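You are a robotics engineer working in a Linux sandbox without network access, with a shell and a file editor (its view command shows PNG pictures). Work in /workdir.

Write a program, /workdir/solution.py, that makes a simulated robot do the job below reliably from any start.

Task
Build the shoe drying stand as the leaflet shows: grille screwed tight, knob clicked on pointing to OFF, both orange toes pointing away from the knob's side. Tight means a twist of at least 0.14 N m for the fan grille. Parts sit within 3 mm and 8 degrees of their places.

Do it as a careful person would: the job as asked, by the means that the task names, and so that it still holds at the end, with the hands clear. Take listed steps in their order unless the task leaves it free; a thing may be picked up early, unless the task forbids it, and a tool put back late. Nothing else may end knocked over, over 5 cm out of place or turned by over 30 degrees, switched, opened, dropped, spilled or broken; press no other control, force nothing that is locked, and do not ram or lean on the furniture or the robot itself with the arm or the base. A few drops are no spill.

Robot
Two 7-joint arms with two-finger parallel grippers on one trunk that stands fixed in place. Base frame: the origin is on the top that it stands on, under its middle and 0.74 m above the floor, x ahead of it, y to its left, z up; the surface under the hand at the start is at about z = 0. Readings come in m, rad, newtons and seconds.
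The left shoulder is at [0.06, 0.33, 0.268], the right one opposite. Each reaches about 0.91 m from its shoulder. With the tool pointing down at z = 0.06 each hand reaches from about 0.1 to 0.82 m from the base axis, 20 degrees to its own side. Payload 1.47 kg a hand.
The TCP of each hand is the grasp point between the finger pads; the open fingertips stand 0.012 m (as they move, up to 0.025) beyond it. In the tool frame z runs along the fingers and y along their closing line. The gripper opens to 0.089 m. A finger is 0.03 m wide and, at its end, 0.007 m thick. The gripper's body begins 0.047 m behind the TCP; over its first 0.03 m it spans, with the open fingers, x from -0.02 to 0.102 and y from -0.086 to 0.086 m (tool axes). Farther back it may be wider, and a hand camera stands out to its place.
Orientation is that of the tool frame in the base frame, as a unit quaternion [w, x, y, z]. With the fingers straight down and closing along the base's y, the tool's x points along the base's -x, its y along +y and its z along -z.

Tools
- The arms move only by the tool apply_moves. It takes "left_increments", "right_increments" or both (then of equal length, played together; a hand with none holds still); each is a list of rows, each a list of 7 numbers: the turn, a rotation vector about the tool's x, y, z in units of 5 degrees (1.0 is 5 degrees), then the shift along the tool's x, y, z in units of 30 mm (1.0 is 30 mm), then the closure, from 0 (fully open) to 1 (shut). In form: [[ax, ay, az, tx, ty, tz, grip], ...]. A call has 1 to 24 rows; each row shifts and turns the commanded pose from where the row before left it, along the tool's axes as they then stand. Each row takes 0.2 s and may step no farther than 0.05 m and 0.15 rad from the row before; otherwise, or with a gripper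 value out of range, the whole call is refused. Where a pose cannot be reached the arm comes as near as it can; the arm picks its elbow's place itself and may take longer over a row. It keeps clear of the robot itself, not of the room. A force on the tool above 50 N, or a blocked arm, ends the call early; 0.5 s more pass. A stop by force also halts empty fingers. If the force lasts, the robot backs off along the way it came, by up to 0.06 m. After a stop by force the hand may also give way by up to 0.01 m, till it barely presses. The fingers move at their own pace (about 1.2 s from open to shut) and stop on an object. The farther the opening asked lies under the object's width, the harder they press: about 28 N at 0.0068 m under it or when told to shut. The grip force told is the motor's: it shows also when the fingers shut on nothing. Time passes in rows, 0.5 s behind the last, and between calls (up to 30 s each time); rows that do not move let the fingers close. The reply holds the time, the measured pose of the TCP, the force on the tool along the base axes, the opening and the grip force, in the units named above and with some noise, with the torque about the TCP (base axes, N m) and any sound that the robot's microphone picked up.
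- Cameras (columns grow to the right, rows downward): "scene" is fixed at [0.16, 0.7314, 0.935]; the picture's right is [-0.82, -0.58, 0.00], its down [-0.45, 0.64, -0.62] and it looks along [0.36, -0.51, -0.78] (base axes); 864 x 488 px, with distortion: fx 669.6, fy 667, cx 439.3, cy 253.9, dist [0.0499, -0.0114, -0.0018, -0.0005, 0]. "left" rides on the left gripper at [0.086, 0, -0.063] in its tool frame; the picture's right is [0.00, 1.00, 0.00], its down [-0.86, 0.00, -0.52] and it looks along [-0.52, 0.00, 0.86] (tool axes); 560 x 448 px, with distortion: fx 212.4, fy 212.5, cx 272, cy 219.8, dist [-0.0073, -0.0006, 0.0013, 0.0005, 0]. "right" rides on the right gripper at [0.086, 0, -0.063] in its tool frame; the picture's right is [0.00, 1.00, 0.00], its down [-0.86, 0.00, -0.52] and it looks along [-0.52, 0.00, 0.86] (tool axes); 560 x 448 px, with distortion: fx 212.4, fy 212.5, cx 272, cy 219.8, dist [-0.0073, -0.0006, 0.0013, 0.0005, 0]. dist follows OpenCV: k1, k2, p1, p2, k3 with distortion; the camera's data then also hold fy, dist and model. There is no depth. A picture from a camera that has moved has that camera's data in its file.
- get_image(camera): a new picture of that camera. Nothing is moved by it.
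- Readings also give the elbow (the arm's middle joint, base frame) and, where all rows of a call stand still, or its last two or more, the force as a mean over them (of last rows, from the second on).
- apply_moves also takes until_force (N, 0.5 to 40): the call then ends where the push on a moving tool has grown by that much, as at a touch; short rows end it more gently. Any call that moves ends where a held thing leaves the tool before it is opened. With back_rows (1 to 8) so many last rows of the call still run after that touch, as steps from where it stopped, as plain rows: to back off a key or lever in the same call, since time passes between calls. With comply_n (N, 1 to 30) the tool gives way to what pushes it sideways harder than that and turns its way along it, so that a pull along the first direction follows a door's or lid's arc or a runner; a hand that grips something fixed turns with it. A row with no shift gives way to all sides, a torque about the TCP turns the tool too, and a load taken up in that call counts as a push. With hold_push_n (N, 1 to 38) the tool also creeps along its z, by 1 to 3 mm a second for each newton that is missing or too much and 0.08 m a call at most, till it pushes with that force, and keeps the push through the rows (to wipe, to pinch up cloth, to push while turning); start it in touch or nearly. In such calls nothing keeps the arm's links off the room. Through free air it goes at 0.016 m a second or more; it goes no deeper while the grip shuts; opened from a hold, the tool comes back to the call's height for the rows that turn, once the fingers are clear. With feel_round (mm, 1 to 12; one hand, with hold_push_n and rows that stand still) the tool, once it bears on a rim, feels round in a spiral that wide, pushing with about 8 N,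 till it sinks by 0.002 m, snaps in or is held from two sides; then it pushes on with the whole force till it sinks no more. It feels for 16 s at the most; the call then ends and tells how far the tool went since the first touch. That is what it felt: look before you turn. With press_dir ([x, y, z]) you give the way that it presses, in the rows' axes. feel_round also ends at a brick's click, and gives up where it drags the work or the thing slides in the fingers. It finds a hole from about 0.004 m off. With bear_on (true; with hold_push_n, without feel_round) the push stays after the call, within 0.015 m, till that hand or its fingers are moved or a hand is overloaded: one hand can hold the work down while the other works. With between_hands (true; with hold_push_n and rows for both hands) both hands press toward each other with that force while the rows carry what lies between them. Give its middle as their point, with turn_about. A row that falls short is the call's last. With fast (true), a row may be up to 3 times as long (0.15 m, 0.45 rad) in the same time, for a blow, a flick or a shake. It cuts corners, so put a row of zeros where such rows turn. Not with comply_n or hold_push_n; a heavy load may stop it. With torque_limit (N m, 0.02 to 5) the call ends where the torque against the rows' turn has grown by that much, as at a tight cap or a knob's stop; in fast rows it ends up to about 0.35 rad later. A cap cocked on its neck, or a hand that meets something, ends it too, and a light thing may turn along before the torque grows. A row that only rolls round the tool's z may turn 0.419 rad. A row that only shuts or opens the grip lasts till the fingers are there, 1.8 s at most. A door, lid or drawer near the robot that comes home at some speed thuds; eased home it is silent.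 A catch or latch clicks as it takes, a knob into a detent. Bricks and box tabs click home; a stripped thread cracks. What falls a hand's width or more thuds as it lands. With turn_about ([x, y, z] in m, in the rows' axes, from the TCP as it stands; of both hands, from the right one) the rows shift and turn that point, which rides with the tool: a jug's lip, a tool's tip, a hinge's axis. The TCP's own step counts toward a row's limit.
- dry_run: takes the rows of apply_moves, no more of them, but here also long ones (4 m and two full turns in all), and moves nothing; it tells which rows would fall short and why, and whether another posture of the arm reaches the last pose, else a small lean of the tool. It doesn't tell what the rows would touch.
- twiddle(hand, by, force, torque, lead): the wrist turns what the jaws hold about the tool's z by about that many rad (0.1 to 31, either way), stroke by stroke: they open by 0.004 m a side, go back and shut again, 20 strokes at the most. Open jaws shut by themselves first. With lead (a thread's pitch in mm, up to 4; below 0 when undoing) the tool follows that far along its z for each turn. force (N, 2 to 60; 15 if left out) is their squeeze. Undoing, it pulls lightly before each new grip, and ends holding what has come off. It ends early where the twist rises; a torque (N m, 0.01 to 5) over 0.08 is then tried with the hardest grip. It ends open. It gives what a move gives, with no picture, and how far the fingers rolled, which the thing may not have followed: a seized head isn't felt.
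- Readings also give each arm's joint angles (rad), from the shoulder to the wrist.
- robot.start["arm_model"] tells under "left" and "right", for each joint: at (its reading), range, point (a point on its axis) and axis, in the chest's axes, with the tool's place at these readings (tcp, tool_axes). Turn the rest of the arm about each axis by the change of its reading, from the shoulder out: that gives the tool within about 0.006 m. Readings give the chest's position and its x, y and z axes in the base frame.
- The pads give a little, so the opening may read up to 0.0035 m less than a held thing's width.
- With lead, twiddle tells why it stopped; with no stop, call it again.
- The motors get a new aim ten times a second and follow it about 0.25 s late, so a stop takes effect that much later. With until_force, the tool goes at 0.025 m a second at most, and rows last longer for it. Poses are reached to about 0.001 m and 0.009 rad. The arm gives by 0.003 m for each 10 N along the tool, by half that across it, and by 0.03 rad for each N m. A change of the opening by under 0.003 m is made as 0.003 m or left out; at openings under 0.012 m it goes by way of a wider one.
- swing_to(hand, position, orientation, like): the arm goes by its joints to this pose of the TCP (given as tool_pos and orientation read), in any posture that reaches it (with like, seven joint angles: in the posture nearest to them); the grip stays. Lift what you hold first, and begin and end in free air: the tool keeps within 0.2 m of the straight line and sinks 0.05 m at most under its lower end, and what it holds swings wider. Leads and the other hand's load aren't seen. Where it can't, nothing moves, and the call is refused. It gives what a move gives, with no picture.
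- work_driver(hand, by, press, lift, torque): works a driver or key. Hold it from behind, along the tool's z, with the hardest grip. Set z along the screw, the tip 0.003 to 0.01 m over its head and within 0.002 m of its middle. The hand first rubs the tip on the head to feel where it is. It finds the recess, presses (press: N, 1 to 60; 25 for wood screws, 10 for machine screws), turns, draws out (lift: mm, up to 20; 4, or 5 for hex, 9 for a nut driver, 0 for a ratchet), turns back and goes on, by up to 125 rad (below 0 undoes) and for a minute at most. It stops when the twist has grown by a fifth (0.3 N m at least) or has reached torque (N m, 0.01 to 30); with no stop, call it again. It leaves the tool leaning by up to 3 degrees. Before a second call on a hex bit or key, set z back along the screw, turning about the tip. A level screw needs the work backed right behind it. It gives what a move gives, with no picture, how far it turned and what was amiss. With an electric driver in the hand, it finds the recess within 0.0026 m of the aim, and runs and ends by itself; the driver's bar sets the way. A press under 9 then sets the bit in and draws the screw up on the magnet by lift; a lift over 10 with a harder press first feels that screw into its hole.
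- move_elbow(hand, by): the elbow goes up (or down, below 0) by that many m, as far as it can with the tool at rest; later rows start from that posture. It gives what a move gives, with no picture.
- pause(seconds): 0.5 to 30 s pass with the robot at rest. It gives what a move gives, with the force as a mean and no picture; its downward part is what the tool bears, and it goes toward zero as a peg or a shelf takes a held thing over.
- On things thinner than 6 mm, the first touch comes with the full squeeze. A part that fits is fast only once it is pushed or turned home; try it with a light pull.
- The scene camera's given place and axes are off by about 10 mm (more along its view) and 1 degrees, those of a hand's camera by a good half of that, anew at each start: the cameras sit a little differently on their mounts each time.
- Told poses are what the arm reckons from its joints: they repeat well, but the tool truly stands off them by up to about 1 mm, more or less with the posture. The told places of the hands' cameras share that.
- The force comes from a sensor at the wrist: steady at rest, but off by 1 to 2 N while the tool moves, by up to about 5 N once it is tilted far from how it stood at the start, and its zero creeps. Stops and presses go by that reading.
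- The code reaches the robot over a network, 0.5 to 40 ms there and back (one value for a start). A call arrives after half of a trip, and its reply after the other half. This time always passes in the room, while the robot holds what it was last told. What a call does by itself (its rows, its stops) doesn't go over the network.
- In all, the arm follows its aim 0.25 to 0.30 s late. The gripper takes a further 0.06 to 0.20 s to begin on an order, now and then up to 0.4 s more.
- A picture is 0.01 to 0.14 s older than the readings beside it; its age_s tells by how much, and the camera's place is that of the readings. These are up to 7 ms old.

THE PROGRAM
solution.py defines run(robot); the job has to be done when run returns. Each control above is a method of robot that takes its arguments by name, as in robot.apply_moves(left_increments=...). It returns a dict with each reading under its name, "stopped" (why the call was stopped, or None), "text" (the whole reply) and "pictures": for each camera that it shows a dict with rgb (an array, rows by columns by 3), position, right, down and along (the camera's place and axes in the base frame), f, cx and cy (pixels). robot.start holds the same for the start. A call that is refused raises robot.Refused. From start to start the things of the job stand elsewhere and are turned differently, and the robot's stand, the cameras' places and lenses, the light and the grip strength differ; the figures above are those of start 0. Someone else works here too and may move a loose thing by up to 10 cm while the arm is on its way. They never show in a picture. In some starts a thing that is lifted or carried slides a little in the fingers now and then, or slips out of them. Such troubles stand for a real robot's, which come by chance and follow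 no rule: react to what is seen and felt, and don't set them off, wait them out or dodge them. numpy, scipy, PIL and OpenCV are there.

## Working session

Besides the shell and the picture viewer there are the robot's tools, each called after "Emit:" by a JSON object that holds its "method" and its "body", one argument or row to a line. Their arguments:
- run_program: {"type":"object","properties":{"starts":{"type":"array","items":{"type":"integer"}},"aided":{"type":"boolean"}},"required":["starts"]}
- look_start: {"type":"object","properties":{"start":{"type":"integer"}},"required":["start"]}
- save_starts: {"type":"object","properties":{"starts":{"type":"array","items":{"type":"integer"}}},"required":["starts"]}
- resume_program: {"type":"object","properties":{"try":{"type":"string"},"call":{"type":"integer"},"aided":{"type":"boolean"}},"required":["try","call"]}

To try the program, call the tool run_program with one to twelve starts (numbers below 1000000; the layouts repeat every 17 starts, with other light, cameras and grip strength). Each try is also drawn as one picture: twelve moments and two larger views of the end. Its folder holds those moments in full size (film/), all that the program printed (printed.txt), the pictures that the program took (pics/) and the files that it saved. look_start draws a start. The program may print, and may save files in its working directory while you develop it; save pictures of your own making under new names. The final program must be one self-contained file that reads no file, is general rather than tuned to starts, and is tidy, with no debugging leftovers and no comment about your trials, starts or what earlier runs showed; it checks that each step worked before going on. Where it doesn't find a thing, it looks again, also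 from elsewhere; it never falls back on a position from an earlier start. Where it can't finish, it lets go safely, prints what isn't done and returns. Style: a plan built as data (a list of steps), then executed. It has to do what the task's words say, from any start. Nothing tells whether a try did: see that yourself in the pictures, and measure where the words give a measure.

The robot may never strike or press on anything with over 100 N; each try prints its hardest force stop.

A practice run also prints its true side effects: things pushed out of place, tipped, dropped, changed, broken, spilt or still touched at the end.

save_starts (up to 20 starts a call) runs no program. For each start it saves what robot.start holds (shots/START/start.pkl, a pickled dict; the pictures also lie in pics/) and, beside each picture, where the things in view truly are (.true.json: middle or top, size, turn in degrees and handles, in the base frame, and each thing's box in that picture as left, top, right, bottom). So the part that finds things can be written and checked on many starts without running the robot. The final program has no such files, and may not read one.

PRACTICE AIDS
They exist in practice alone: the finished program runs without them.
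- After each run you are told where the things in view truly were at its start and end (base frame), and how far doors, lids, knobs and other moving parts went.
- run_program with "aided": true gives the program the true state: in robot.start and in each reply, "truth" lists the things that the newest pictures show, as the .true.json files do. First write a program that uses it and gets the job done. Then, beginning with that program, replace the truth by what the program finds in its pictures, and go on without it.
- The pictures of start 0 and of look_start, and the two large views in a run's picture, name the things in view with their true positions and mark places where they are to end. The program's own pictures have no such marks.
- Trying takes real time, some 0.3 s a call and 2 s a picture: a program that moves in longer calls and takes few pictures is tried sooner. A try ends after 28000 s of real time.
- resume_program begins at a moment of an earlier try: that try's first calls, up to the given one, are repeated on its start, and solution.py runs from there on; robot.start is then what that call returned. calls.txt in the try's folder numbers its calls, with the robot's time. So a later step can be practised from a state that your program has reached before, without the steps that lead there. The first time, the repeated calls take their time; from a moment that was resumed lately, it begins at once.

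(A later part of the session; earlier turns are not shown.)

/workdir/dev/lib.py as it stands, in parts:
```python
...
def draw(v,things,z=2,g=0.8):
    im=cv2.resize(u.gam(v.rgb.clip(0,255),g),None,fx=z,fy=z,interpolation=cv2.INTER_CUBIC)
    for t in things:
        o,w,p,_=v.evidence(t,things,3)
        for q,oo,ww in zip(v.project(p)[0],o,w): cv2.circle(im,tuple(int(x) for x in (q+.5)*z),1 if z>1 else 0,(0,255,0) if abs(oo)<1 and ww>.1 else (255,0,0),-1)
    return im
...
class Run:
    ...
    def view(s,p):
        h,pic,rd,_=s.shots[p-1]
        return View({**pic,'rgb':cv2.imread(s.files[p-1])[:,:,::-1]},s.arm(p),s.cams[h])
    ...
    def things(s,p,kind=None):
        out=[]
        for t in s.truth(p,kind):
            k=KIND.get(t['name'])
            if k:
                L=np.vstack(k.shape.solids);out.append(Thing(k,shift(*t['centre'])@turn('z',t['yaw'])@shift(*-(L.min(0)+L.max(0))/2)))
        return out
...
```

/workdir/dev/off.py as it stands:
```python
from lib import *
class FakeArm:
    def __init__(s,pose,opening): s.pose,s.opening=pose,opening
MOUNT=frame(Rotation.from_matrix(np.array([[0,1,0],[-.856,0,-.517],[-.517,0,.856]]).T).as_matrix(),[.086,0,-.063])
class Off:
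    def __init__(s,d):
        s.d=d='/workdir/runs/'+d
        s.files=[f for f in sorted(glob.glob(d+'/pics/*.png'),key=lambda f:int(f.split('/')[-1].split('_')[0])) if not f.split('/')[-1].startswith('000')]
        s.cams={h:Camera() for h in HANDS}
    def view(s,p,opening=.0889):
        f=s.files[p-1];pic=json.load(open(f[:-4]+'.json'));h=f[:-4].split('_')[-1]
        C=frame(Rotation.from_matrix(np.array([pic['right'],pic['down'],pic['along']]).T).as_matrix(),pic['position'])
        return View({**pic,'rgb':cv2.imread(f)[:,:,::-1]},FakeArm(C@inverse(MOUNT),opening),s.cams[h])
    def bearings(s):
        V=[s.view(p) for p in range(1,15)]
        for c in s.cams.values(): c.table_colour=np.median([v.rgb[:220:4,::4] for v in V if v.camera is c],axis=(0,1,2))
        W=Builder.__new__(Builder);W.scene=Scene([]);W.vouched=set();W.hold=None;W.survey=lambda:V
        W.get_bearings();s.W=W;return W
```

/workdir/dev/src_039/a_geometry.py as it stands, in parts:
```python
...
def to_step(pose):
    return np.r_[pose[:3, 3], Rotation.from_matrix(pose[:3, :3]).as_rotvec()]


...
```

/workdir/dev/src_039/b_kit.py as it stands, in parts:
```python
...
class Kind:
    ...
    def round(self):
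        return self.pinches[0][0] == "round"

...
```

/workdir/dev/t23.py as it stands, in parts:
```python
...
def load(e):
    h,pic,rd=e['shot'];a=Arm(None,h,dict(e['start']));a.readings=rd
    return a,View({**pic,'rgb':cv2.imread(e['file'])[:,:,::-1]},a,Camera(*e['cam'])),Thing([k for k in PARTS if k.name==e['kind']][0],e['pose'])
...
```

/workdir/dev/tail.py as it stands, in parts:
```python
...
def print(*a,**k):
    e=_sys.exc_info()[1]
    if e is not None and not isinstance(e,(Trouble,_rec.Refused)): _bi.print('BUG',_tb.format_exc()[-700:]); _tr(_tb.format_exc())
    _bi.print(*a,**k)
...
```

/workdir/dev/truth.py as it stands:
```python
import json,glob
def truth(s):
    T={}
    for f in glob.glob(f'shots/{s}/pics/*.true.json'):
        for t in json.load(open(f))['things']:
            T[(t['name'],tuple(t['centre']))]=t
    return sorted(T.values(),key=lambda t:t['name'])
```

```bash
cd /workdir; cut -c1-220 runs/047_start147/trace.txt | grep -v "SWING\|  -> " | head -70; cat src/d_sight.py
```

```text
SURVEY
TAKE #47 t=76.2 grille right [ 0.48 35.87  0.03 -0.    0.   -5.87] cost 0.0
    held p16 w=0.0591 err=[-1.9 -1.   0.1] yaw=0 tilt=0 grip [-0.4 -0.  27.3]
  SETDOWN [ 0.37 63.42  0.03 -0.04 -0.11 -7.81]
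    regauge p17 sup=0.45 SLID [ 0.3  0.  -1.7  0.   0.2 -0. ] err=[-0.9 -1.2  1.6] yaw=0 tilt=1
    #67 r {'until_force': 3} z=0.0275 F=[-0.4, -0.1, 0.3] M=[0.01, -0.06, 0.0] w=0.0591 force
TAKE #70 t=121.5 short duct right [  0.66   8.45   0.06  -9.49  -3.16 -71.55] cost 0.3
      refit base p19 n1 0.31/205 err=[ 0.4  1.3 -0. ] yaw=-1.1 tilt=0
    held p20 w=0.0339 err=[-0.4  0.4 -0.1] yaw=-0.4 tilt=0 grip [-7.7  0.  56.8]
  SETDOWN [  0.52  46.23   0.06  -2.9   -9.4  -16.22]
    regauge p21 sup=0.62 SLID [ 0.3 -0.  -1.8 -0.  -0.8 -0. ] err=[-1.1 -1.   2.5] yaw=-0.1 tilt=1
    #88 r {'until_force': 3} z=0.0575 F=[0.8, -0.5, 0.8] M=[0.07, 0.11, 0.01] w=0.0339 force
TAKE #91 t=149.9 base right [ 0.73 17.69  0.08 -0.47 -9.99 -2.69] cost 0.2
      refit base p23 n1 0.33/678 err=[-0.4 -0.9 -0. ] yaw=-0.3 tilt=0
      refit base p23 n1 0.20/412 err=[-0.4 -0.9 -0. ] yaw=-0.3 tilt=0
      refit base p23 n1 0.33/678 err=[-0.4 -0.9 -0. ] yaw=-0.3 tilt=0
      refit base p23 n1 0.20/412 err=[-0.4 -0.9 -0. ] yaw=-0.3 tilt=0
    held p23 w=0.0516 err=[-0.4 -0.9 -0. ] yaw=-0.3 tilt=0 grip [ -2.4 -30.5  80.8]
TAKE #103 t=170.4 base right [ 0.64 18.32  0.08 -0.    0.   -3.32] cost 0.0
    held p25 w=0.0516 err=[-3.4 -0.3 -0. ] yaw=-0.8 tilt=0 grip [ 10.6 -30.2  80.1]
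TAKE #115 t=188.0 base right [ 0.56 21.11  0.08 -0.    0.   -6.11] cost 0.0
    held p27 w=0.0525 err=[-2.5 -0.9 -0. ] yaw=-0.3 tilt=0 grip [ 12.5 -29.4  80.1]
TAKE #127 t=203.6 long duct right [  0.73   5.92   0.08  -5.04  -8.64 -30.28] cost 0.3
    held p30 w=0.0339 err=[-2.   0.2  0.4] yaw=-0.3 tilt=0 grip [-12.1   0.1  81.5]
  SETDOWN [ 0.48 56.78  0.08  0.6  -9.95  3.21]
    regauge p31 sup=0.44  err=[-0.7 -2.  -0.1] yaw=0.1 tilt=0
      refit base p31 n1 0.18/55 err=[ 3.8 -6.7 -0. ] yaw=-0.4 tilt=0
    #144 r {'until_force': 3} z=0.0822 F=[0.4, -0.8, 1.3] M=[0.09, 0.11, 0.01] w=0.0339 force
TAKE #147 t=231.3 fan wheel left [ 0.54 -7.74  0.05 -0.   -0.    7.74] cost 0.0
    held p34 w=0.0129 err=[-0.4  1.   0.1] yaw=0 tilt=0 grip [-0.2 -0.4 47.8]
  INSERT fan wheel [  0.68 -42.42   0.1   -0.13  -0.09  -9.94] home z=0.0998
    regauge p35 sup=0.49 SLID [-0.7  0.  -0.6  0.   3.2 -0. ] err=[1.4 0.6 0.6] yaw=0 tilt=0
    #171 l {'hold_push_n': 14, 'comply_n': 2} z=0.0996 F=[-0.7, -1.1, 12.7] M=[-0.07, -0.08, 0.03] w=0.0129
    gauge fan wheel p36 1.0 sup=0.84 err=[0.9 0.3 1.1] yaw=0 tilt=0
TAKE #175 t=274.5 grille right [ 0.37 63.3   0.03 -0.   -0.   41.7 ] cost 0.0
    held p38 w=0.0591 err=[ 0.5 -1.6  0.1] yaw=0 tilt=0 grip [-0.3 -0.  27.9]
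  INSERT grille [ 0.54 22.    0.1  -0.28 -0.38  2.64] home z=0.0989
    regauge p39 sup=0.59 SLID [ 1.3 -0.  -2.4 -0.  -0.9 -0. ] err=[ 0.1 -1.1  2.1] yaw=0 tilt=0
      refit base p39 n1 0.32/179 err=[ 0.1  0.2 -0. ] yaw=-0.2 tilt=0
      refit base p39 n1 0.32/179 err=[ 0.1  0.2 -0. ] yaw=-0.2 tilt=0
    #197 r {'until_force': 6} z=0.1051 F=[0.2, -0.6, -0.2] M=[0.06, 0.06, -0.02] w=0.0591 force
    #198 r {'hold_push_n': 6, 'comply_n': 3, 'torque_limit': 0.22} z=0.1041 F=[-2.3, -0.2, 6.3] M=[-0.05, 0.1, 0.02] w=0.0588
    #199 r {'hold_push_n': 2, 'comply_n': 2} z=0.1041 F=[-0.1, 0.7, 2.9] M=[0.0, 0.06, -0.02] w=0.0588
      refit base p40 n1 0.11/195 err=[ 2.4  3.4 -0. ] yaw=-0.3 tilt=0
      refit base p40 n1 0.11/195 err=[ 2.4  3.4 -0. ] yaw=-0.3 tilt=0
    gauge grille p40 9.3 sup=0.82 err=[ 0.4 -1.4  4.4] yaw=0 tilt=0
TAKE #202 t=315.0 grille right [ 0.54 21.82  0.11 -0.    0.   -6.82] cost 0.5
      refit base p41 n1 0.27/296 err=[-1.2 -0.3 -0. ] yaw=-0.4 tilt=0
      refit base p41 n1 0.27/296 err=[-1.2 -0.3 -0. ] yaw=-0.4 tilt=0
    held p42 w=0.0591 err=[-0.  -1.   4.4] yaw=0 tilt=0 grip [ 1.3  0.  27.5]
    #210 r {'hold_push_n': 6, 'comply_n': 3, 'torque_limit': 0.22} z=0.1074 F=[-1.9, 0.8, 5.9] M=[-0.11, 0.11, 0.02] w=0.0591
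    #211 r {'hold_push_n': 2, 'comply_n': 2} z=0.1074 F=[0.0, 1.5, 2.9] M=[0.02, -0.06, 0.0] w=0.0591
    #212 r {'by': 15, 'force': 20, 'torque': 0.22, 'lead': 3} z=0.1032 F=[0.2, 0.0, -0.4] M=[0.0, 0.02, -0.01] w=0.0735 fingers rolled: 9.39 strokes: 6 stopped: the twist at the wrist rose to the torque asked for
    gauge grille p43 3.1 sup=0.79 err=[ 0.1 -0.3  3.2] yaw=0 tilt=0
!!! TROUBLE #215 p43 the grille is not screwed down
TAKE #215 t=377.2 grille right [ 0.54 21.84  0.1  -0.    0.   -6.84] cost 1.2
    held p45 w=0.0597 err=[-0.2 -0.1  3.2] yaw=0 tilt=0 grip [ 0.5 -0.1 27.4]
    #224 r {'hold_push_n': 6, 'comply_n': 3, 'torque_limit': 0.22} z=0.1013 F=[2.5, 1.3, 0.0] M=[-0.03, -0.02, -0.19] w=0.0588 the torque grew by the amount asked
    #225 r {'hold_push_n': 2, 'comply_n': 2} z=0.1013 F=[-0.5, -0.1, 2.3] M=[-0.01, 0.02, -0.04] w=0.0588
    #226 r {'by': 15, 'force': 20, 'torque': 0.22, 'lead': 3} z=0.1012 F=[0.4, 0.0, -0.3] M=[0.0, 0.06, 0.0] w=0.0732 fingers rolled: 0.017 strokes: 2 stopped: the twist at the wrist rose to the torque asked for
    gauge grille p46 3.5 sup=0.78 err=[0.6 0.  3.6] yaw=0 tilt=0
!!! TROUBLE #229 p46 the grille is not screwed down
TAKE #229 t=401.1 grille right [  0.54  21.85   0.1   -0.     0.   -21.85] cost 0.5
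    held p48 w=0.0591 err=[ 0.3 -0.2  3.6] yaw=0 tilt=0 grip [ 0.3  0.  28.5]
    #238 r {'hold_push_n': 6, 'comply_n': 3, 'torque_limit': 0.22} z=0.1026 F=[2.0, 0.2, 0.0] M=[-0.04, -0.05, -0.14] w=0.0591 the torque grew by the amount asked
    #239 r {'hold_push_n': 2, 'comply_n': 2} z=0.1026 F=[-0.5, -0.6, 2.5] M=[-0.03, -0.05, -0.13] w=0.0591
    #240 r {'by': 15, 'force': 20, 'torque': 0.22, 'lead': 3} z=0.1026 F=[-0.2, -0.2, 0.0] M=[0.02, -0.03, 0.0] w=0.0735 fingers rolled: 0.017 strokes: 2 stopped: the twist at the wrist rose to the torque asked for
    gauge grille p49 inf sup=0.79 err=[0.2 0.1 3.1] yaw=0 tilt=0
!!! TROUBLE #243 p49 the grille does not sit rightly
LOOK AT [ 0.56 -0.13  0.09]


# ---------------------------------------------------------------- fitting shapes to pictures

ON_TOP = np.array([0.02, 0.02, 0, 0, 0, 0.5])      # how far a pose may be off: shifts (m) and turns (rad)
ANYHOW = np.array([0.02] * 3 + [0.5] * 3)
CAMERA_DOUBT = np.array([0.008] * 3 + [0.012] * 3)


@dataclass(eq=False)
class Camera:
    """What is learnt about a hand's camera: the error of its told place, and how the table looks to it."""
    correction: np.ndarray = field(default_factory=lambda: np.eye(4))
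    table_colour: np.ndarray = None


class View:
    """One picture of a hand's camera, freed of the lens's distortion."""

    def __init__(self, picture, arm, camera):
        axes = np.array([picture["right"], picture["down"], picture["along"]]).T
        self.told = frame(Rotation.from_matrix(axes).as_matrix(), picture["position"])
        self.camera = camera
        self.gripper = Thing(Kind("hand", hand_shape(round(arm.opening / MM)), "black"), arm.pose)
        self.focal = picture["f"]
        self.lens = np.array([[self.focal, 0, picture["cx"]], [0, picture.get("fy", self.focal), picture["cy"]],
                              [0, 0, 1]])
        self.size = picture["rgb"].shape[1::-1]
        maps = cv2.initUndistortRectifyMap(self.lens, np.array(picture.get("dist", np.zeros(5))), None, self.lens,
                                           self.size, cv2.CV_32FC1)
        smooth = cv2.GaussianBlur(np.asarray(picture["rgb"], np.float32), (0, 0), 0.6)
        rgb = cv2.remap(smooth, *maps, cv2.INTER_CUBIC, borderMode=cv2.BORDER_REPLICATE).clip(0, 255)
        red, green, blue = cv2.split(rgb)
        self.rgb = rgb.astype(np.float16)
        self.channels = cv2.merge([(red + green + blue) / 3, red - green, (red + green) / 2 - blue])
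        self.kept_slopes = {}

    @property
    def pose(self):
        return self.told @ self.camera.correction

    def colours(self):
        """For each named colour, a picture of where it is seen; all are judged against the table's."""
        relative = (self.rgb.astype(np.float32) + 4) / (self.camera.table_colour + 4)
        red, green, blue = cv2.split(np.log(relative))
        light, redness, blueness = relative.mean(2), red - green, blue - (red + green) / 2
        rough = cv2.morphologyEx(light, cv2.MORPH_GRADIENT, np.ones((5, 5))) > 0.12
        neutral = (abs(redness) < 0.2) & (blueness > -0.25) & (blueness < 0.5)
        bare = neutral & (light > 0.6) & (blueness < 0.16) & ~rough
        table = (abs(redness) < 0.15) & (light > 0.6) & (blueness > -0.35) & (blueness < 0.14)
        masks = {"table": table, "black": light < 0.33, "white": neutral & (light > 0.55) & ~bare,
                 "grey": neutral & (light > 0.25) & (light < 0.85) & (blueness > 0.04) & ~bare,
                 "pale": neutral & (light > 0.15) & ~bare, "light": neutral & (light > 0.65),
                 "orange": redness > 0.35, "blue": (blueness > 0.55) & (redness < -0.25),
                 "green": (redness < -0.2) & (blueness < -0.1)}
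        return {name: mask.astype(np.uint8) for name, mask in masks.items()}

    def lens_from(self, pose):
        """The matrix from points in a frame to pixels times depth."""
        return self.lens @ (inverse(self.pose) @ pose)[:3]

    def project(self, points):
        """The pixels of points, and whether they lie within the picture."""
        local = apply(self.lens_from(np.eye(4)), points)
        pixels = local[..., :2] / np.maximum(local[..., 2:], 0.005)
        return pixels, (local[..., 2] > 0.03) & ((pixels > 6) & (pixels < np.array(self.size) - 7)).all(-1)

    def uncovered(self, things):
        """A picture of where neither these things nor the gripper are seen."""
        mask = np.ones(self.size[::-1], np.uint8)
        for thing in [self.gripper, *things]:
            for solid in thing.kind.shape.solids:
                points = apply(self.lens_from(thing.pose), solid)
                front, behind = points[points[:, 2] > 0.01], points[points[:, 2] <= 0.01, None]
                cut = front + (behind - front) * (front[:, 2:] - 0.01) / (front[:, 2:] - behind[..., 2:])
                points = np.vstack([front, *cut])
                if len(points):
                    pixels = (points[:, :2] / points[:, 2:]).round().astype(np.int32)
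                    cv2.fillConvexPoly(mask, cv2.convexHull(pixels), 0)
        return cv2.erode(mask, np.ones((3, 3)))

    def unhidden(self, points, blockers):
        eye = self.pose[:3, 3]
        rays = points - eye
        directions, result = unit(rays), np.ones(len(points), bool)
        for thing in [self.gripper, *blockers]:
            shape, to_middle = thing.kind.shape, thing.middle - eye
            if (to_middle @ to_middle - np.maximum(directions @ to_middle, 0) ** 2 < shape.radius ** 2).any():
                result &= shape.hits(apply(inverse(thing.pose), eye), rays @ thing.pose[:3, :3], 0.0015).min(0) > 1
        return result

    def sees(self, points, blockers):
        points = np.atleast_2d(points)
        return self.project(points)[1] & self.unhidden(points, blockers)

    def pixel_size(self, point):
        return np.linalg.norm(point - self.pose[:3, 3]) / self.focal

    def contour(self, thing, blockers, spacing=2.0):
        """Points on the thing's outline and marks that should show, their outward normals in the picture,
        and whether they belong to a mark."""
        kind, eye = thing.kind, apply(inverse(thing.pose), self.pose[:3, 3])
        on_side, close = abs(thing.pose[2, 2]) < 0.35, np.linalg.norm(eye - kind.shape.middle) < 0.165
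        shape = (on_side and kind.on_side) or (close and kind.close_up) or kind.shape
        starts, ends = shape.points[shape.ends.T]
        toward = unit(starts - eye)
        facing, other_facing = dot(shape.face, toward), dot(shape.other_face, toward)
        edges = np.flatnonzero(np.where(shape.owner < 0, facing < -0.3, facing * other_facing < 0))
        lengths = np.linalg.norm(toward[edges] - unit(ends[edges] - eye), axis=1) * self.focal
        way = np.r_[0, np.cumsum(lengths)]
        steps = np.arange(spacing / 2, way[-1], spacing)
        index = np.searchsorted(way, steps) - 1
        edges, share = edges[index], (steps - way[index]) / lengths[index]
        along, outward, owner = (ends - starts)[edges], shape.outward[edges], shape.owner[edges]
        local, marked = starts[edges] + along * share[:, None], owner < 0

        entries = shape.hits(eye, local + outward * 0.0006 * ~marked[:, None] - eye)
        entries[owner[~marked], np.flatnonzero(~marked)] = np.inf
        depth = (1 - entries.min(0, initial=np.inf)) * np.linalg.norm(local - eye, axis=1)
        points = apply(thing.pose, local)
        (pixels, onward, outer), inside = self.project(
            apply(thing.pose, np.stack([local, local + unit(along) * 1e-4, local + outward * 1e-4])))
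        normals = unit(onward - pixels)[:, ::-1] * [1, -1]
        normals *= np.sign(dot(normals, outer - pixels))[:, None]
        shown = inside[0] & np.where(marked, depth < 0.006, np.isinf(depth))
        shown[shown] = self.unhidden(points[shown], [other for other in blockers if other is not thing])
        return points[shown], normals[shown], marked[shown]

    def edges_near(self, points, normals, marked, reach):
        """How far along its normal the best edge lies from each point (pixels), and how strong it is."""
        pixels = self.project(points)[0]
        offsets = np.arange(-reach - 1, reach + 1.01, 0.25)
        lines = pixels[:, None] + normals[:, None] * offsets[:, None]
        tangents = normals[:, None, ::-1] * [-1, 1]
        profiles = sum(cv2.remap(self.channels, (lines + side * tangents).astype(np.float32), None, cv2.INTER_CUBIC,
                                 borderMode=cv2.BORDER_REPLICATE) for side in (-1, 0, 1)) / 3
        slopes, offsets = (profiles[:, 6:] - profiles[:, :-6]) / 1.5, offsets[4:-4]
        slopes = np.where(marked[:, None], np.maximum(slopes[..., 0], 0), np.linalg.norm(slopes, axis=2))
        before, here, after = slopes[:, :-2], slopes[:, 1:-1], slopes[:, 2:]
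        peaks = here * ((here > before) & (here >= after))
        best = np.arange(len(points)), (peaks * np.exp(-0.5 * (offsets / (0.6 * reach)) ** 2)).argmax(1)
        fine = 0.125 * (before - after)[best] / np.minimum((before - 2 * here + after)[best], -1e-6)
        return offsets[best[1]] + np.clip(fine, -0.25, 0.25), peaks[best]

    def slopes(self, blur):
        """The blurred picture's slopes to the right and down, in 64ths. To spare memory, few blurs are kept."""
        if blur not in self.kept_slopes:
            smooth = cv2.GaussianBlur(self.channels, (0, 0), 0.7 * blur) if blur > 1 else self.channels
            new = [cv2.Scharr(smooth, -1, *order, scale=2 * blur).astype(np.int16) for order in ((1, 0), (0, 1))]
            self.kept_slopes = {key: kept for key, kept in self.kept_slopes.items() if key == 1} | {blur: new}
        return self.kept_slopes[blur]

    def agreement(self, points, normals, marked, blur):
        """From 0 to 1, how well the picture's slopes at the points agree with edges that have these normals."""
        pixels = self.project(points)[0].astype(np.float32)
        right, down = (cv2.remap(slope, pixels, None, cv2.INTER_LINEAR) / np.float32(64) for slope in self.slopes(blur))
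        across = right * normals[:, :1] + down * normals[:, 1:]
        share = dot(across, across) / (dot(right, right) + dot(down, down) + 9)
        return share ** 2 * (~marked | (across[..., 0] > 0))

    def colour_step(self, thing):
        """By how much more the thing's colour shows just within its outline than just without, up to 1."""
        points, normals, marked = self.contour(thing, [])
        pixels, shown = self.project(points)[0], self.colours[thing.kind.colour]
        within, without = (ndimage.map_coordinates(shown.T, (pixels + side * normals).T, order=0) for side in (-3, 3))
        return (1.0 * within - without)[~marked].sum() / ((~marked).sum() + 3)

    def evidence(self, thing, blockers, reach):
        """Offsets of the picture's edges from the thing's, their weights, and the change of each
        offset with a shift of its point."""
        points, normals, marked = self.contour(thing, blockers, max(2.0, reach / 2))
        if len(points) < 6:
            return np.zeros(0), np.zeros(0), np.zeros((0, 3)), np.zeros((0, 3))
        offsets, strengths = self.edges_near(points, normals, marked, reach)
        local = apply(inverse(self.pose), points)
        rates = np.c_[normals, -dot(normals, local[:, :2]) / local[:, 2]] * self.focal / local[:, 2:]
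        return offsets, np.clip((strengths - 1.5) / 8, 0, 1), points, rates @ self.pose[:3, :3].T


def leverage(points, rates, pivot):
    return np.c_[rates @ pivot[:3, :3], np.cross(points - pivot[:3, 3], rates) @ pivot[:3, :3]]


def fit(things, views, blockers, reaches, doubt=ON_TOP, pivot=None, calibrate=False):
    """Move the things till their edges lie on those in the pictures, looking ever less far for these.
    With a `pivot`, they move as one body about it. With `calibrate`, the cameras' places are corrected too."""
    cameras = list(dict.fromkeys(view.camera for view in views))
    bodies = [[thing] for thing in things] if pivot is None else [things]
    doubts = np.concatenate([doubt] * len(bodies) + [CAMERA_DOUBT * calibrate] * len(cameras))
    free, moved = np.flatnonzero(doubts), np.zeros(len(doubts))
    for reach in reaches:
        matrix, pull, step = np.zeros((len(doubts), len(doubts))), np.zeros(len(doubts)), np.zeros(len(doubts))
        pivots = [shift(*body[0].pose[:3, 3]) if pivot is None else pivot for body in bodies]
        for (number, body), view in itertools.product(enumerate(bodies), views):
            offsets, weights, points, rates = map(np.concatenate, zip(*(
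                view.evidence(thing, blockers, reach) for thing in body)))
            weights = weights / (1 + (4 * offsets / reach) ** 2)
            columns = np.r_[6 * number + np.arange(6), 6 * (len(bodies) + cameras.index(view.camera)) + np.arange(6)]
            slopes = np.c_[leverage(points, rates, pivots[number]), -leverage(points, rates, view.pose)]
            matrix[np.ix_(columns, columns)] += slopes.T @ (slopes * weights[:, None])
            pull[columns] += slopes.T @ (offsets * weights)
        stiffness = 4 / doubts[free] ** 2
        step[free] = np.linalg.solve(matrix[np.ix_(free, free)] + np.diag(stiffness),
                                     pull[free] - stiffness * moved[free])
        moved += step
        changes = [from_step(change) for change in step.reshape(-1, 6)]
        for body, about, change in zip(bodies, pivots, changes):
            for thing in body:
                thing.pose = about @ change @ inverse(about) @ thing.pose
        for camera, change in zip(cameras, changes[len(bodies):]):
            camera.correction = camera.correction @ change


def support(thing, views, blockers, above=-np.inf):
    """The share of the thing's edges (above a height) that the pictures bear out, and on how many points that rests."""
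    total = count = 0
    for view in views:
        contour = view.contour(thing, blockers)
        points, normals, marked = (column[contour[0][:, 2] > above] for column in contour)
        if len(points):
            slack = max(1.0, 0.0006 / view.pixel_size(thing.middle))
            offsets = view.edges_near(points, normals, marked, 2.5 * slack)[0]
            total += view.agreement(points[None], normals, marked, 1)[0] @ np.exp(-(offsets / slack / 1.4) ** 2)
            count += len(points)
    return total / (count + 3), count


# ---------------------------------------------------------------- searching

WORK_AREA = (0.05, -0.8), (1.1, 0.9)


def probes(kind):
    """Points that should show a certain colour when the thing stands on the table: (point, colour, weight)."""
    shape = kind.shape
    result = [(np.array(point) * MM, colour, 0.5 / len(kind.spots)) for point, colour in kind.spots]
    if kind.colour is None:
        return result
    result += [(point, kind.colour, 1 / len(shape.inner)) for point in shape.inner]
    hull, middle = ConvexHull(shape.points[:, :2]), shape.middle * [1, 1, 0]
    for ray in circle(1, 0, steps=24):
        rates = np.maximum(hull.equations[:, :2] @ ray[:2], 1e-6)
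        reach = ((0.015 - hull.equations @ [*middle[:2], 1]) / rates).min()
        result.append((middle + ray * reach, "table", 0.5 / 24))
    return result


def summits(scores, count, spacing):
    """So many cells that score best, each some cells apart from the others."""
    scores, (rows, columns) = scores.copy(), np.indices(scores.shape)
    for _ in range(count):
        i, j = np.unravel_index(scores.argmax(), scores.shape)
        scores[np.hypot(rows - i, columns - j) < spacing] = 0
        yield i, j


class Volume:
    """What several pictures say about the colour of each point above an area of the table."""

    def __init__(self, views, known, area, cell):
        self.views, self.cell, self.corner = views, cell, np.array(area[0], float)
        self.counts = tuple(int(n) for n in np.ceil((np.array(area[1]) - self.corner) / cell))
        self.masks = [view.uncovered(known) for view in views]
        self.layers = {}

    def paint(self, view, mask, height, colour):
        """A picture that is 2 where the colour is seen, 1 where it is not, and 0 where the view is blocked."""
        return mask * (1 + view.colours[colour])

    def layer(self, height, colour):
        key = round(height / self.cell), colour
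        if key not in self.layers:
            cells = np.array([[0, self.cell, self.corner[0]], [self.cell, 0, self.corner[1]],
                              [0, 0, key[0] * self.cell], [0, 0, 1]])
            rows, columns = np.ogrid[:self.counts[0], :self.counts[1]]
            votes, weights = 0.1, 0.4
            for view, mask in zip(self.views, self.masks):
                mapping = view.lens_from(np.eye(4)) @ cells
                depth = (mapping[2, 0] * columns + mapping[2, 1] * rows + mapping[2, 2]).astype(np.float32)
                seen = cv2.warpPerspective(self.paint(view, mask, height, colour), mapping, self.counts[::-1],
                                           flags=cv2.WARP_INVERSE_MAP | cv2.INTER_NEAREST)
                weight = (seen > 0) * (depth > 0.03) * np.minimum(0.2 / (depth * depth + 1e-4), 2)
                votes, weights = votes + weight * (seen > 1), weights + weight
            self.layers[key] = votes / weights
        return self.layers[key]

    def likely_poses(self, kind, count):
        """The upright poses in which the colours fit best, with a score up to 1."""
        points = probes(kind)
        yaws = np.arange(0, kind.period or 1, np.clip(np.degrees(1.5 * self.cell / kind.shape.radius), 5, 15))
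        scores = np.zeros((len(yaws), *self.counts), np.float32)
        margin = int(2 * kind.shape.radius / self.cell) + 8
        for point, colour, weight in points:
            layer = np.pad(self.layer(point[2], colour) * weight, margin)
            for score, yaw in zip(scores, yaws):
                i, j = (apply(turn("z", yaw), point)[:2] / self.cell).round().astype(int) + margin
                score += layer[i:i + self.counts[0], j:j + self.counts[1]]
        best = scores.max(0) / sum(weight for *_, weight in points)
        peaks = summits(best * (best == ndimage.maximum_filter(best, 7)), count, 4)
        return [(best[i, j], shift(*(self.corner + np.array([i, j]) * self.cell))
                 @ turn("z", yaws[scores[:, i, j].argmax()])) for i, j in peaks]


def best_views(thing, views, blockers, count):
    """The views that show the thing largest and least hidden."""
    points = apply(thing.pose, thing.kind.shape.cloud[:: len(thing.kind.shape.cloud) // 12])
    others = [other for other in blockers if other is not thing]
    merit = {view: view.sees(points, others).mean() ** 2 / view.pixel_size(thing.middle) for view in views}
    return sorted((view for view in views if merit[view] > 0), key=merit.get, reverse=True)[:count]


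def turned(thing, degrees):
    """The thing turned about the upright through its middle."""
    return Thing(thing.kind, shift(*thing.middle) @ turn("z", degrees) @ shift(*-thing.middle) @ thing.pose)


def slide(trial, views, blurs, blockers, offsets):
    """Shift a thing by that offset which lays its edges best on the blurred pictures'; tell how well they agree."""
    contours = [view.contour(trial, blockers, 2.5 * blur) for view, blur in zip(views, blurs)]
    total = sum(view.agreement(points + offsets[:, None], normals, marked, blur).sum(1)
                for view, blur, (points, normals, marked) in zip(views, blurs, contours) if len(points))
    trial.pose = shift(*offsets[np.argmax(total)]) @ trial.pose
    return np.max(total) / (sum(len(points) for points, *_ in contours) + 3)


def shifts_to_try(thing, views, farthest):
    """Level shifts on a grid that suits the thing's size, and for each view the blur that suits the grid."""
    step = max(0.002, thing.kind.shape.radius / 28)
    span = round(min(thing.kind.shape.radius / 2, farthest) / step)
    offsets = block(range(-span, span + 1), range(-span, span + 1), [0]) * step
    return (offsets[np.linalg.norm(offsets, axis=1) < (span + 0.5) * step],
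            [max(1, round(step / view.pixel_size(thing.middle))) for view in views])


def settle(rough, views, known):
    """From a rough pose, try all turns and small shifts, and fit the best few; give the winner and its support."""
    views = best_views(rough, views, known, 5)
    if not views:
        return rough, 0.0
    offsets, blurs = shifts_to_try(rough, views, 0.03)
    near = [other for other in known if other.kind.shape.radius > 0.1]
    trials = [turned(rough, angle) for angle in range(0, rough.kind.period or 1, 10)]
    scores = [slide(trial, views, blurs, near, offsets) for trial in trials]
    peaks = np.flatnonzero(scores == ndimage.maximum_filter1d(scores, 5, mode="wrap"))
    trials = [trials[i] for i in sorted(peaks, key=lambda i: -scores[i])[:3]]
    reaches = np.geomspace(3 * max(blurs), 2.5, 2 + max(blurs))
    for trial in trials:
        fit([trial], views, known, reaches)
    supports = [support(trial, views, known)[0] for trial in trials]
    return trials[np.argmax(supports)], max(supports)


def overlap(one, other):
    """Whether a good part of one thing would lie within the other."""
    inner = (one.kind.shape.cloud[::5] + one.kind.shape.middle) / 2
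    return (other.kind.shape.distance(apply(inverse(other.pose) @ one.pose, inner)) < 0).mean() > 0.15


def search(kind, count, views, known):
    """Up to so many things of a kind that stand on the table, other than the known ones."""
    volume = Volume(views, known, WORK_AREA, 0.008 if kind.shape.radius > 0.1 else 0.004)
    found = {}
    for colour_score, pose in volume.likely_poses(kind, count + 3):
        if colour_score < 0.55 or sum(score > 0.6 for score in found.values()) >= count:
            break
        thing, score = settle(Thing(kind, pose), views, known)
        rivals = [other for other in found if overlap(thing, other) or overlap(other, thing)]
        if score > max([0.36] + [found[other] for other in rivals]) and not any(overlap(thing, k) for k in known):
            found = {other: found[other] for other in found if other not in rivals} | {thing: score}
    return sorted(found, key=found.get, reverse=True)[:count]
```

```bash
cd /workdir/dev; cat > t34.py <<'E'
from lib import *
R=Run('047_start147')
for h,c in R.cams.items(): print(h,to_step(c.correction)*[1e3,1e3,1e3,57.3,57.3,57.3],c.table_colour)
ims=[]
for p in 43,41,36,12:
    v=R.view(p);T=R.things(p);ims.append(draw(v,T,z=1.6 if 0 else 2)[::1,::1])
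im=np.vstack([np.hstack(ims[:2]),np.hstack(ims[2:])])
cv2.imwrite('/tmp/a.png',cv2.resize(im,None,fx=.8,fy=.8,interpolation=cv2.INTER_AREA)[:,:,::-1])
print(R.shots[42][1])
E
python t34.py
```

```text
left [ 1.41 -0.6  -2.6  -0.72 -0.03  0.4 ] [168.5 146.6 101.4]
right [ 0.25  3.12 -7.15 -0.05  0.38  0.47] [153.9 140.   98.4]
{'position': array([ 0.63, -0.18,  0.21]), 'right': array([-0.57, -0.82,  0.  ]), 'down': array([-0.7 ,  0.49,  0.52]), 'along': array([-0.43,  0.29, -0.85]), 'f': 212.4, 'cx': 272.0, 'cy': 219.8, 'fy': 212.5, 'dist': array([-0.01, -0.  ,  0.  ,  0.  ,  0.  ]), 'model': 'radial', 'age_s': 0.089}
```

View /tmp/a.png

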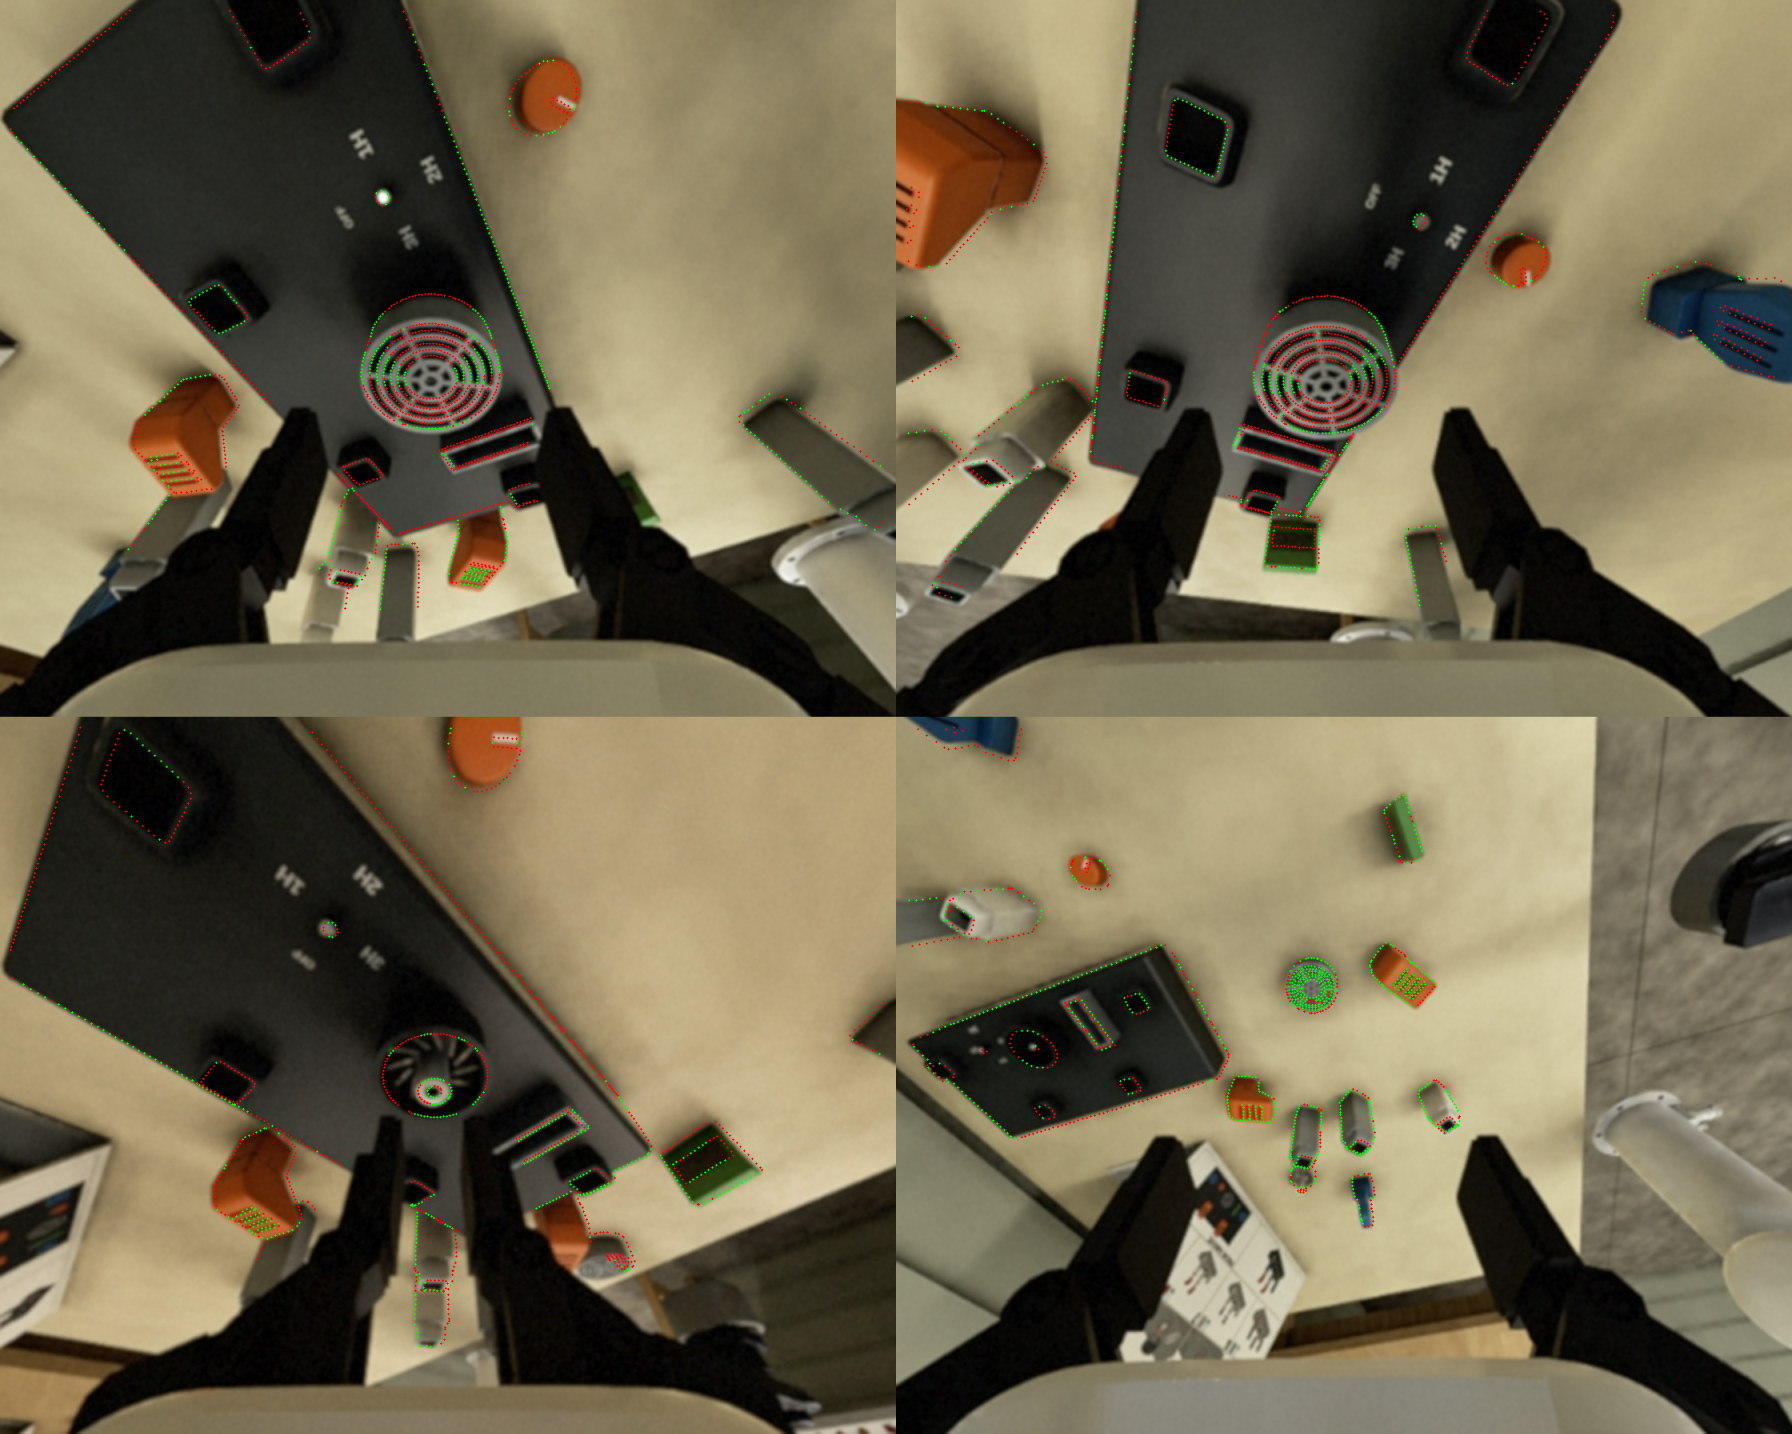

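```bash
cd /workdir/dev; python - <<'E'
import pickle,glob
for f in sorted(glob.glob('/workdir/runs/04[4-7]*/rec.pkl')):
    s,L=pickle.load(open(f,'rb'))
    print(f.split('/')[-2],[(p['f'],p['fy'],p['cx'],p['cy'],round(p['dist'][0],4)) for c,p in s['pictures'].items()])
E
sed -n 1,60p calib2.py | cut -c1-200; sed -n 1,40p calib_check.py | cut -c1-200
```

```text
044_start137 [(548.8, 546.7, 439.3, 253.9, np.float64(0.0499)), (212.4, 212.5, 272.0, 219.8, np.float64(-0.0073)), (212.4, 212.5, 272.0, 219.8, np.float64(-0.0073))]
044_start138 [(645.9, 643.4, 439.3, 253.9, np.float64(0.0499)), (212.4, 212.5, 272.0, 219.8, np.float64(-0.0073)), (212.4, 212.5, 272.0, 219.8, np.float64(-0.0073))]
044_start139 [(602.2, 599.9, 439.3, 253.9, np.float64(0.0499)), (212.4, 212.5, 272.0, 219.8, np.float64(-0.0073)), (212.4, 212.5, 272.0, 219.8, np.float64(-0.0073))]
044_start140 [(557.1, 555.0, 439.3, 253.9, np.float64(0.0499)), (212.4, 212.5, 272.0, 219.8, np.float64(-0.0073)), (212.4, 212.5, 272.0, 219.8, np.float64(-0.0073))]
044_start141 [(669.6, 667.0, 439.3, 253.9, np.float64(0.0499)), (212.4, 212.5, 272.0, 219.8, np.float64(-0.0073)), (212.4, 212.5, 272.0, 219.8, np.float64(-0.0073))]
044_start67 [(640.7, 638.3, 439.3, 253.9, np.float64(0.0499)), (212.4, 212.5, 272.0, 219.8, np.float64(-0.0073)), (212.4, 212.5, 272.0, 219.8, np.float64(-0.0073))]
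046_start139 [(602.2, 599.9, 439.3, 253.9, np.float64(0.0499)), (212.4, 212.5, 272.0, 219.8, np.float64(-0.0073)), (212.4, 212.5, 272.0, 219.8, np.float64(-0.0073))]
046_start140 [(557.1, 555.0, 439.3, 253.9, np.float64(0.0499)), (212.4, 212.5, 272.0, 219.8, np.float64(-0.0073)), (212.4, 212.5, 272.0, 219.8, np.float64(-0.0073))]
046_start142 [(669.6, 667.0, 439.3, 253.9, np.float64(0.0499)), (212.4, 212.5, 272.0, 219.8, np.float64(-0.0073)), (212.4, 212.5, 272.0, 219.8, np.float64(-0.0073))]
046_start143 [(669.6, 667.0, 439.3, 253.9, np.float64(0.0499)), (212.4, 212.5, 272.0, 219.8, np.float64(-0.0073)), (212.4, 212.5, 272.0, 219.8, np.float64(-0.0073))]
046_start144 [(607.4, 605.1, 439.3, 253.9, np.float64(0.0499)), (212.4, 212.5, 272.0, 219.8, np.float64(-0.0073)), (212.4, 212.5, 272.0, 219.8, np.float64(-0.0073))]
046_start145 [(517.9, 515.9, 439.3, 253.9, np.float64(0.0499)), (212.4, 212.5, 272.0, 219.8, np.float64(-0.0073)), (212.4, 212.5, 272.0, 219.8, np.float64(-0.0073))]
047_start146 [(492.7, 490.9, 439.3, 253.9, np.float64(0.0499)), (212.4, 212.5, 272.0, 219.8, np.float64(-0.0073)), (212.4, 212.5, 272.0, 219.8, np.float64(-0.0073))]
047_start147 [(588.1, 585.8, 439.3, 253.9, np.float64(0.0499)), (212.4, 212.5, 272.0, 219.8, np.float64(-0.0073)), (212.4, 212.5, 272.0, 219.8, np.float64(-0.0073))]
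047_start148 [(669.6, 667.0, 439.3, 253.9, np.float64(0.0499)), (212.4, 212.5, 272.0, 219.8, np.float64(-0.0073)), (212.4, 212.5, 272.0, 219.8, np.float64(-0.0073))]
047_start149 [(642.0, 639.5, 439.3, 253.9, np.float64(0.0499)), (212.4, 212.5, 272.0, 219.8, np.float64(-0.0073)), (212.4, 212.5, 272.0, 219.8, np.float64(-0.0073))]
047_start150 [(669.6, 667.0, 439.3, 253.9, np.float64(0.0499)), (212.4, 212.5, 272.0, 219.8, np.float64(-0.0073)), (212.4, 212.5, 272.0, 219.8, np.float64(-0.0073))]
047_start151 [(669.6, 667.0, 439.3, 253.9, np.float64(0.0499)), (212.4, 212.5, 272.0, 219.8, np.float64(-0.0073)), (212.4, 212.5, 272.0, 219.8, np.float64(-0.0073))]
from off import *
def one(d):
    cv2.setNumThreads(1)
    O=Off(d)
    if len(O.files)<30: return
    W=O.bearings();sc=W.scene;V=W.survey()
    s=f"{d} lost {len(sc.lost)} yaw {heading(sc.base.pose):.0f} base {support(sc.base,V,sc.known())[0]:.2f} mean {np.mean([support(t,V,sc.known())[0] for t in sc.known(sc.leaflet)]):.2f}"
    n=len(O.files)-('scene' in O.files[-1]);V=[O.view(p,.03) for p in range(n-3,n+1)];free=list(sc.parts)
    for seat in SEATS:
        p=next(q for q in free if q.kind is seat.kind);free.remove(p);p.pose=seat.pose(sc.base);p.lost=False;sc.seated[seat]=p
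    sc.fastened|={GRILLE_SEAT,KNOB_SEAT};sc.base.lost=True;W.find_base(V,False)
    s+=f" | built: lost {sc.base.lost} yaw {heading(sc.base.pose):.0f}"
    if not sc.base.lost:
        W.review([sc.base],V)
        for seat in [*PADDLE_SEATS,*NOZZLE_SEATS,FILTER_SEAT]:
            p=sc.seated[seat];g=W.gauge(p,seat,V);s+=f" {g*1000:.1f}/{apart(p.pose[:3,3],seat.pose(sc.base)[:3,3])*1000:.1f}"
    print(s,flush=True)
if __name__=='__main__':
    from multiprocessing import Pool
    ds=[os.path.basename(d) for pat in sys.argv[1:] for d in sorted(glob.glob('/workdir/runs/'+pat))]
    Pool(2).map(one,ds,1)
from off import *
import copy
S=np.array([1e3,1e3,1e3,57.3,57.3,57.3])
def one(d):
    cv2.setNumThreads(1)
    O=Off(d);V=[O.view(p) for p in range(1,15)]
    for c in O.cams.values(): c.table_colour=np.median([v.rgb[:220:4,::4] for v in V if v.camera is c],axis=(0,1,2))
    W=Builder.__new__(Builder);W.scene=sc=Scene([]);W.vouched=set();W.hold=None
    W.find_base(V,True);W.find_standing([LEAFLET,*PARTS],V)
    st=[t.pose.copy() for t in sc.things],[c.correction.copy() for c in O.cams.values()];res=[]
    pickle.dump((st,[t.lost for t in sc.things]),open(f'/tmp/cal_{d}.pkl','wb'))
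    for sched in [(),(3,2.5,2)*2,(6,5,4,3,2)*2,(8,6,6,5,5,4,4,3,3,2.5,2,2,2)]:
        for t,p in zip(sc.things,st[0]): t.pose=p
        for c,p in zip(O.cams.values(),st[1]): c.correction=p
        fit(sc.known(sc.leaflet),V,sc.known(),sched,calibrate=True)
        res.append(([c.correction for c in O.cams.values()],np.mean([support(t,V,sc.known())[0] for t in sc.known(sc.leaflet)])))
    P=np.array([0,.02,.13])
    print(d,len(sc.lost),*[f"| {1e3*np.linalg.norm(apply(r[0][0],P)-apply(res[-1][0][0],P)):.1f} {1e3*np.linalg.norm(apply(r[0][1],P)-apply(res[-1][0][1],P)):.1f} {r[1]:.2f}" for r in res],flush=True)
if __name__=='__main__':
    from multiprocessing import Pool
    ds=[os.path.basename(d) for pat in sys.argv[1:] for d in sorted(glob.glob('/workdir/runs/'+pat))]
    Pool(2).map(one,ds,1)
```

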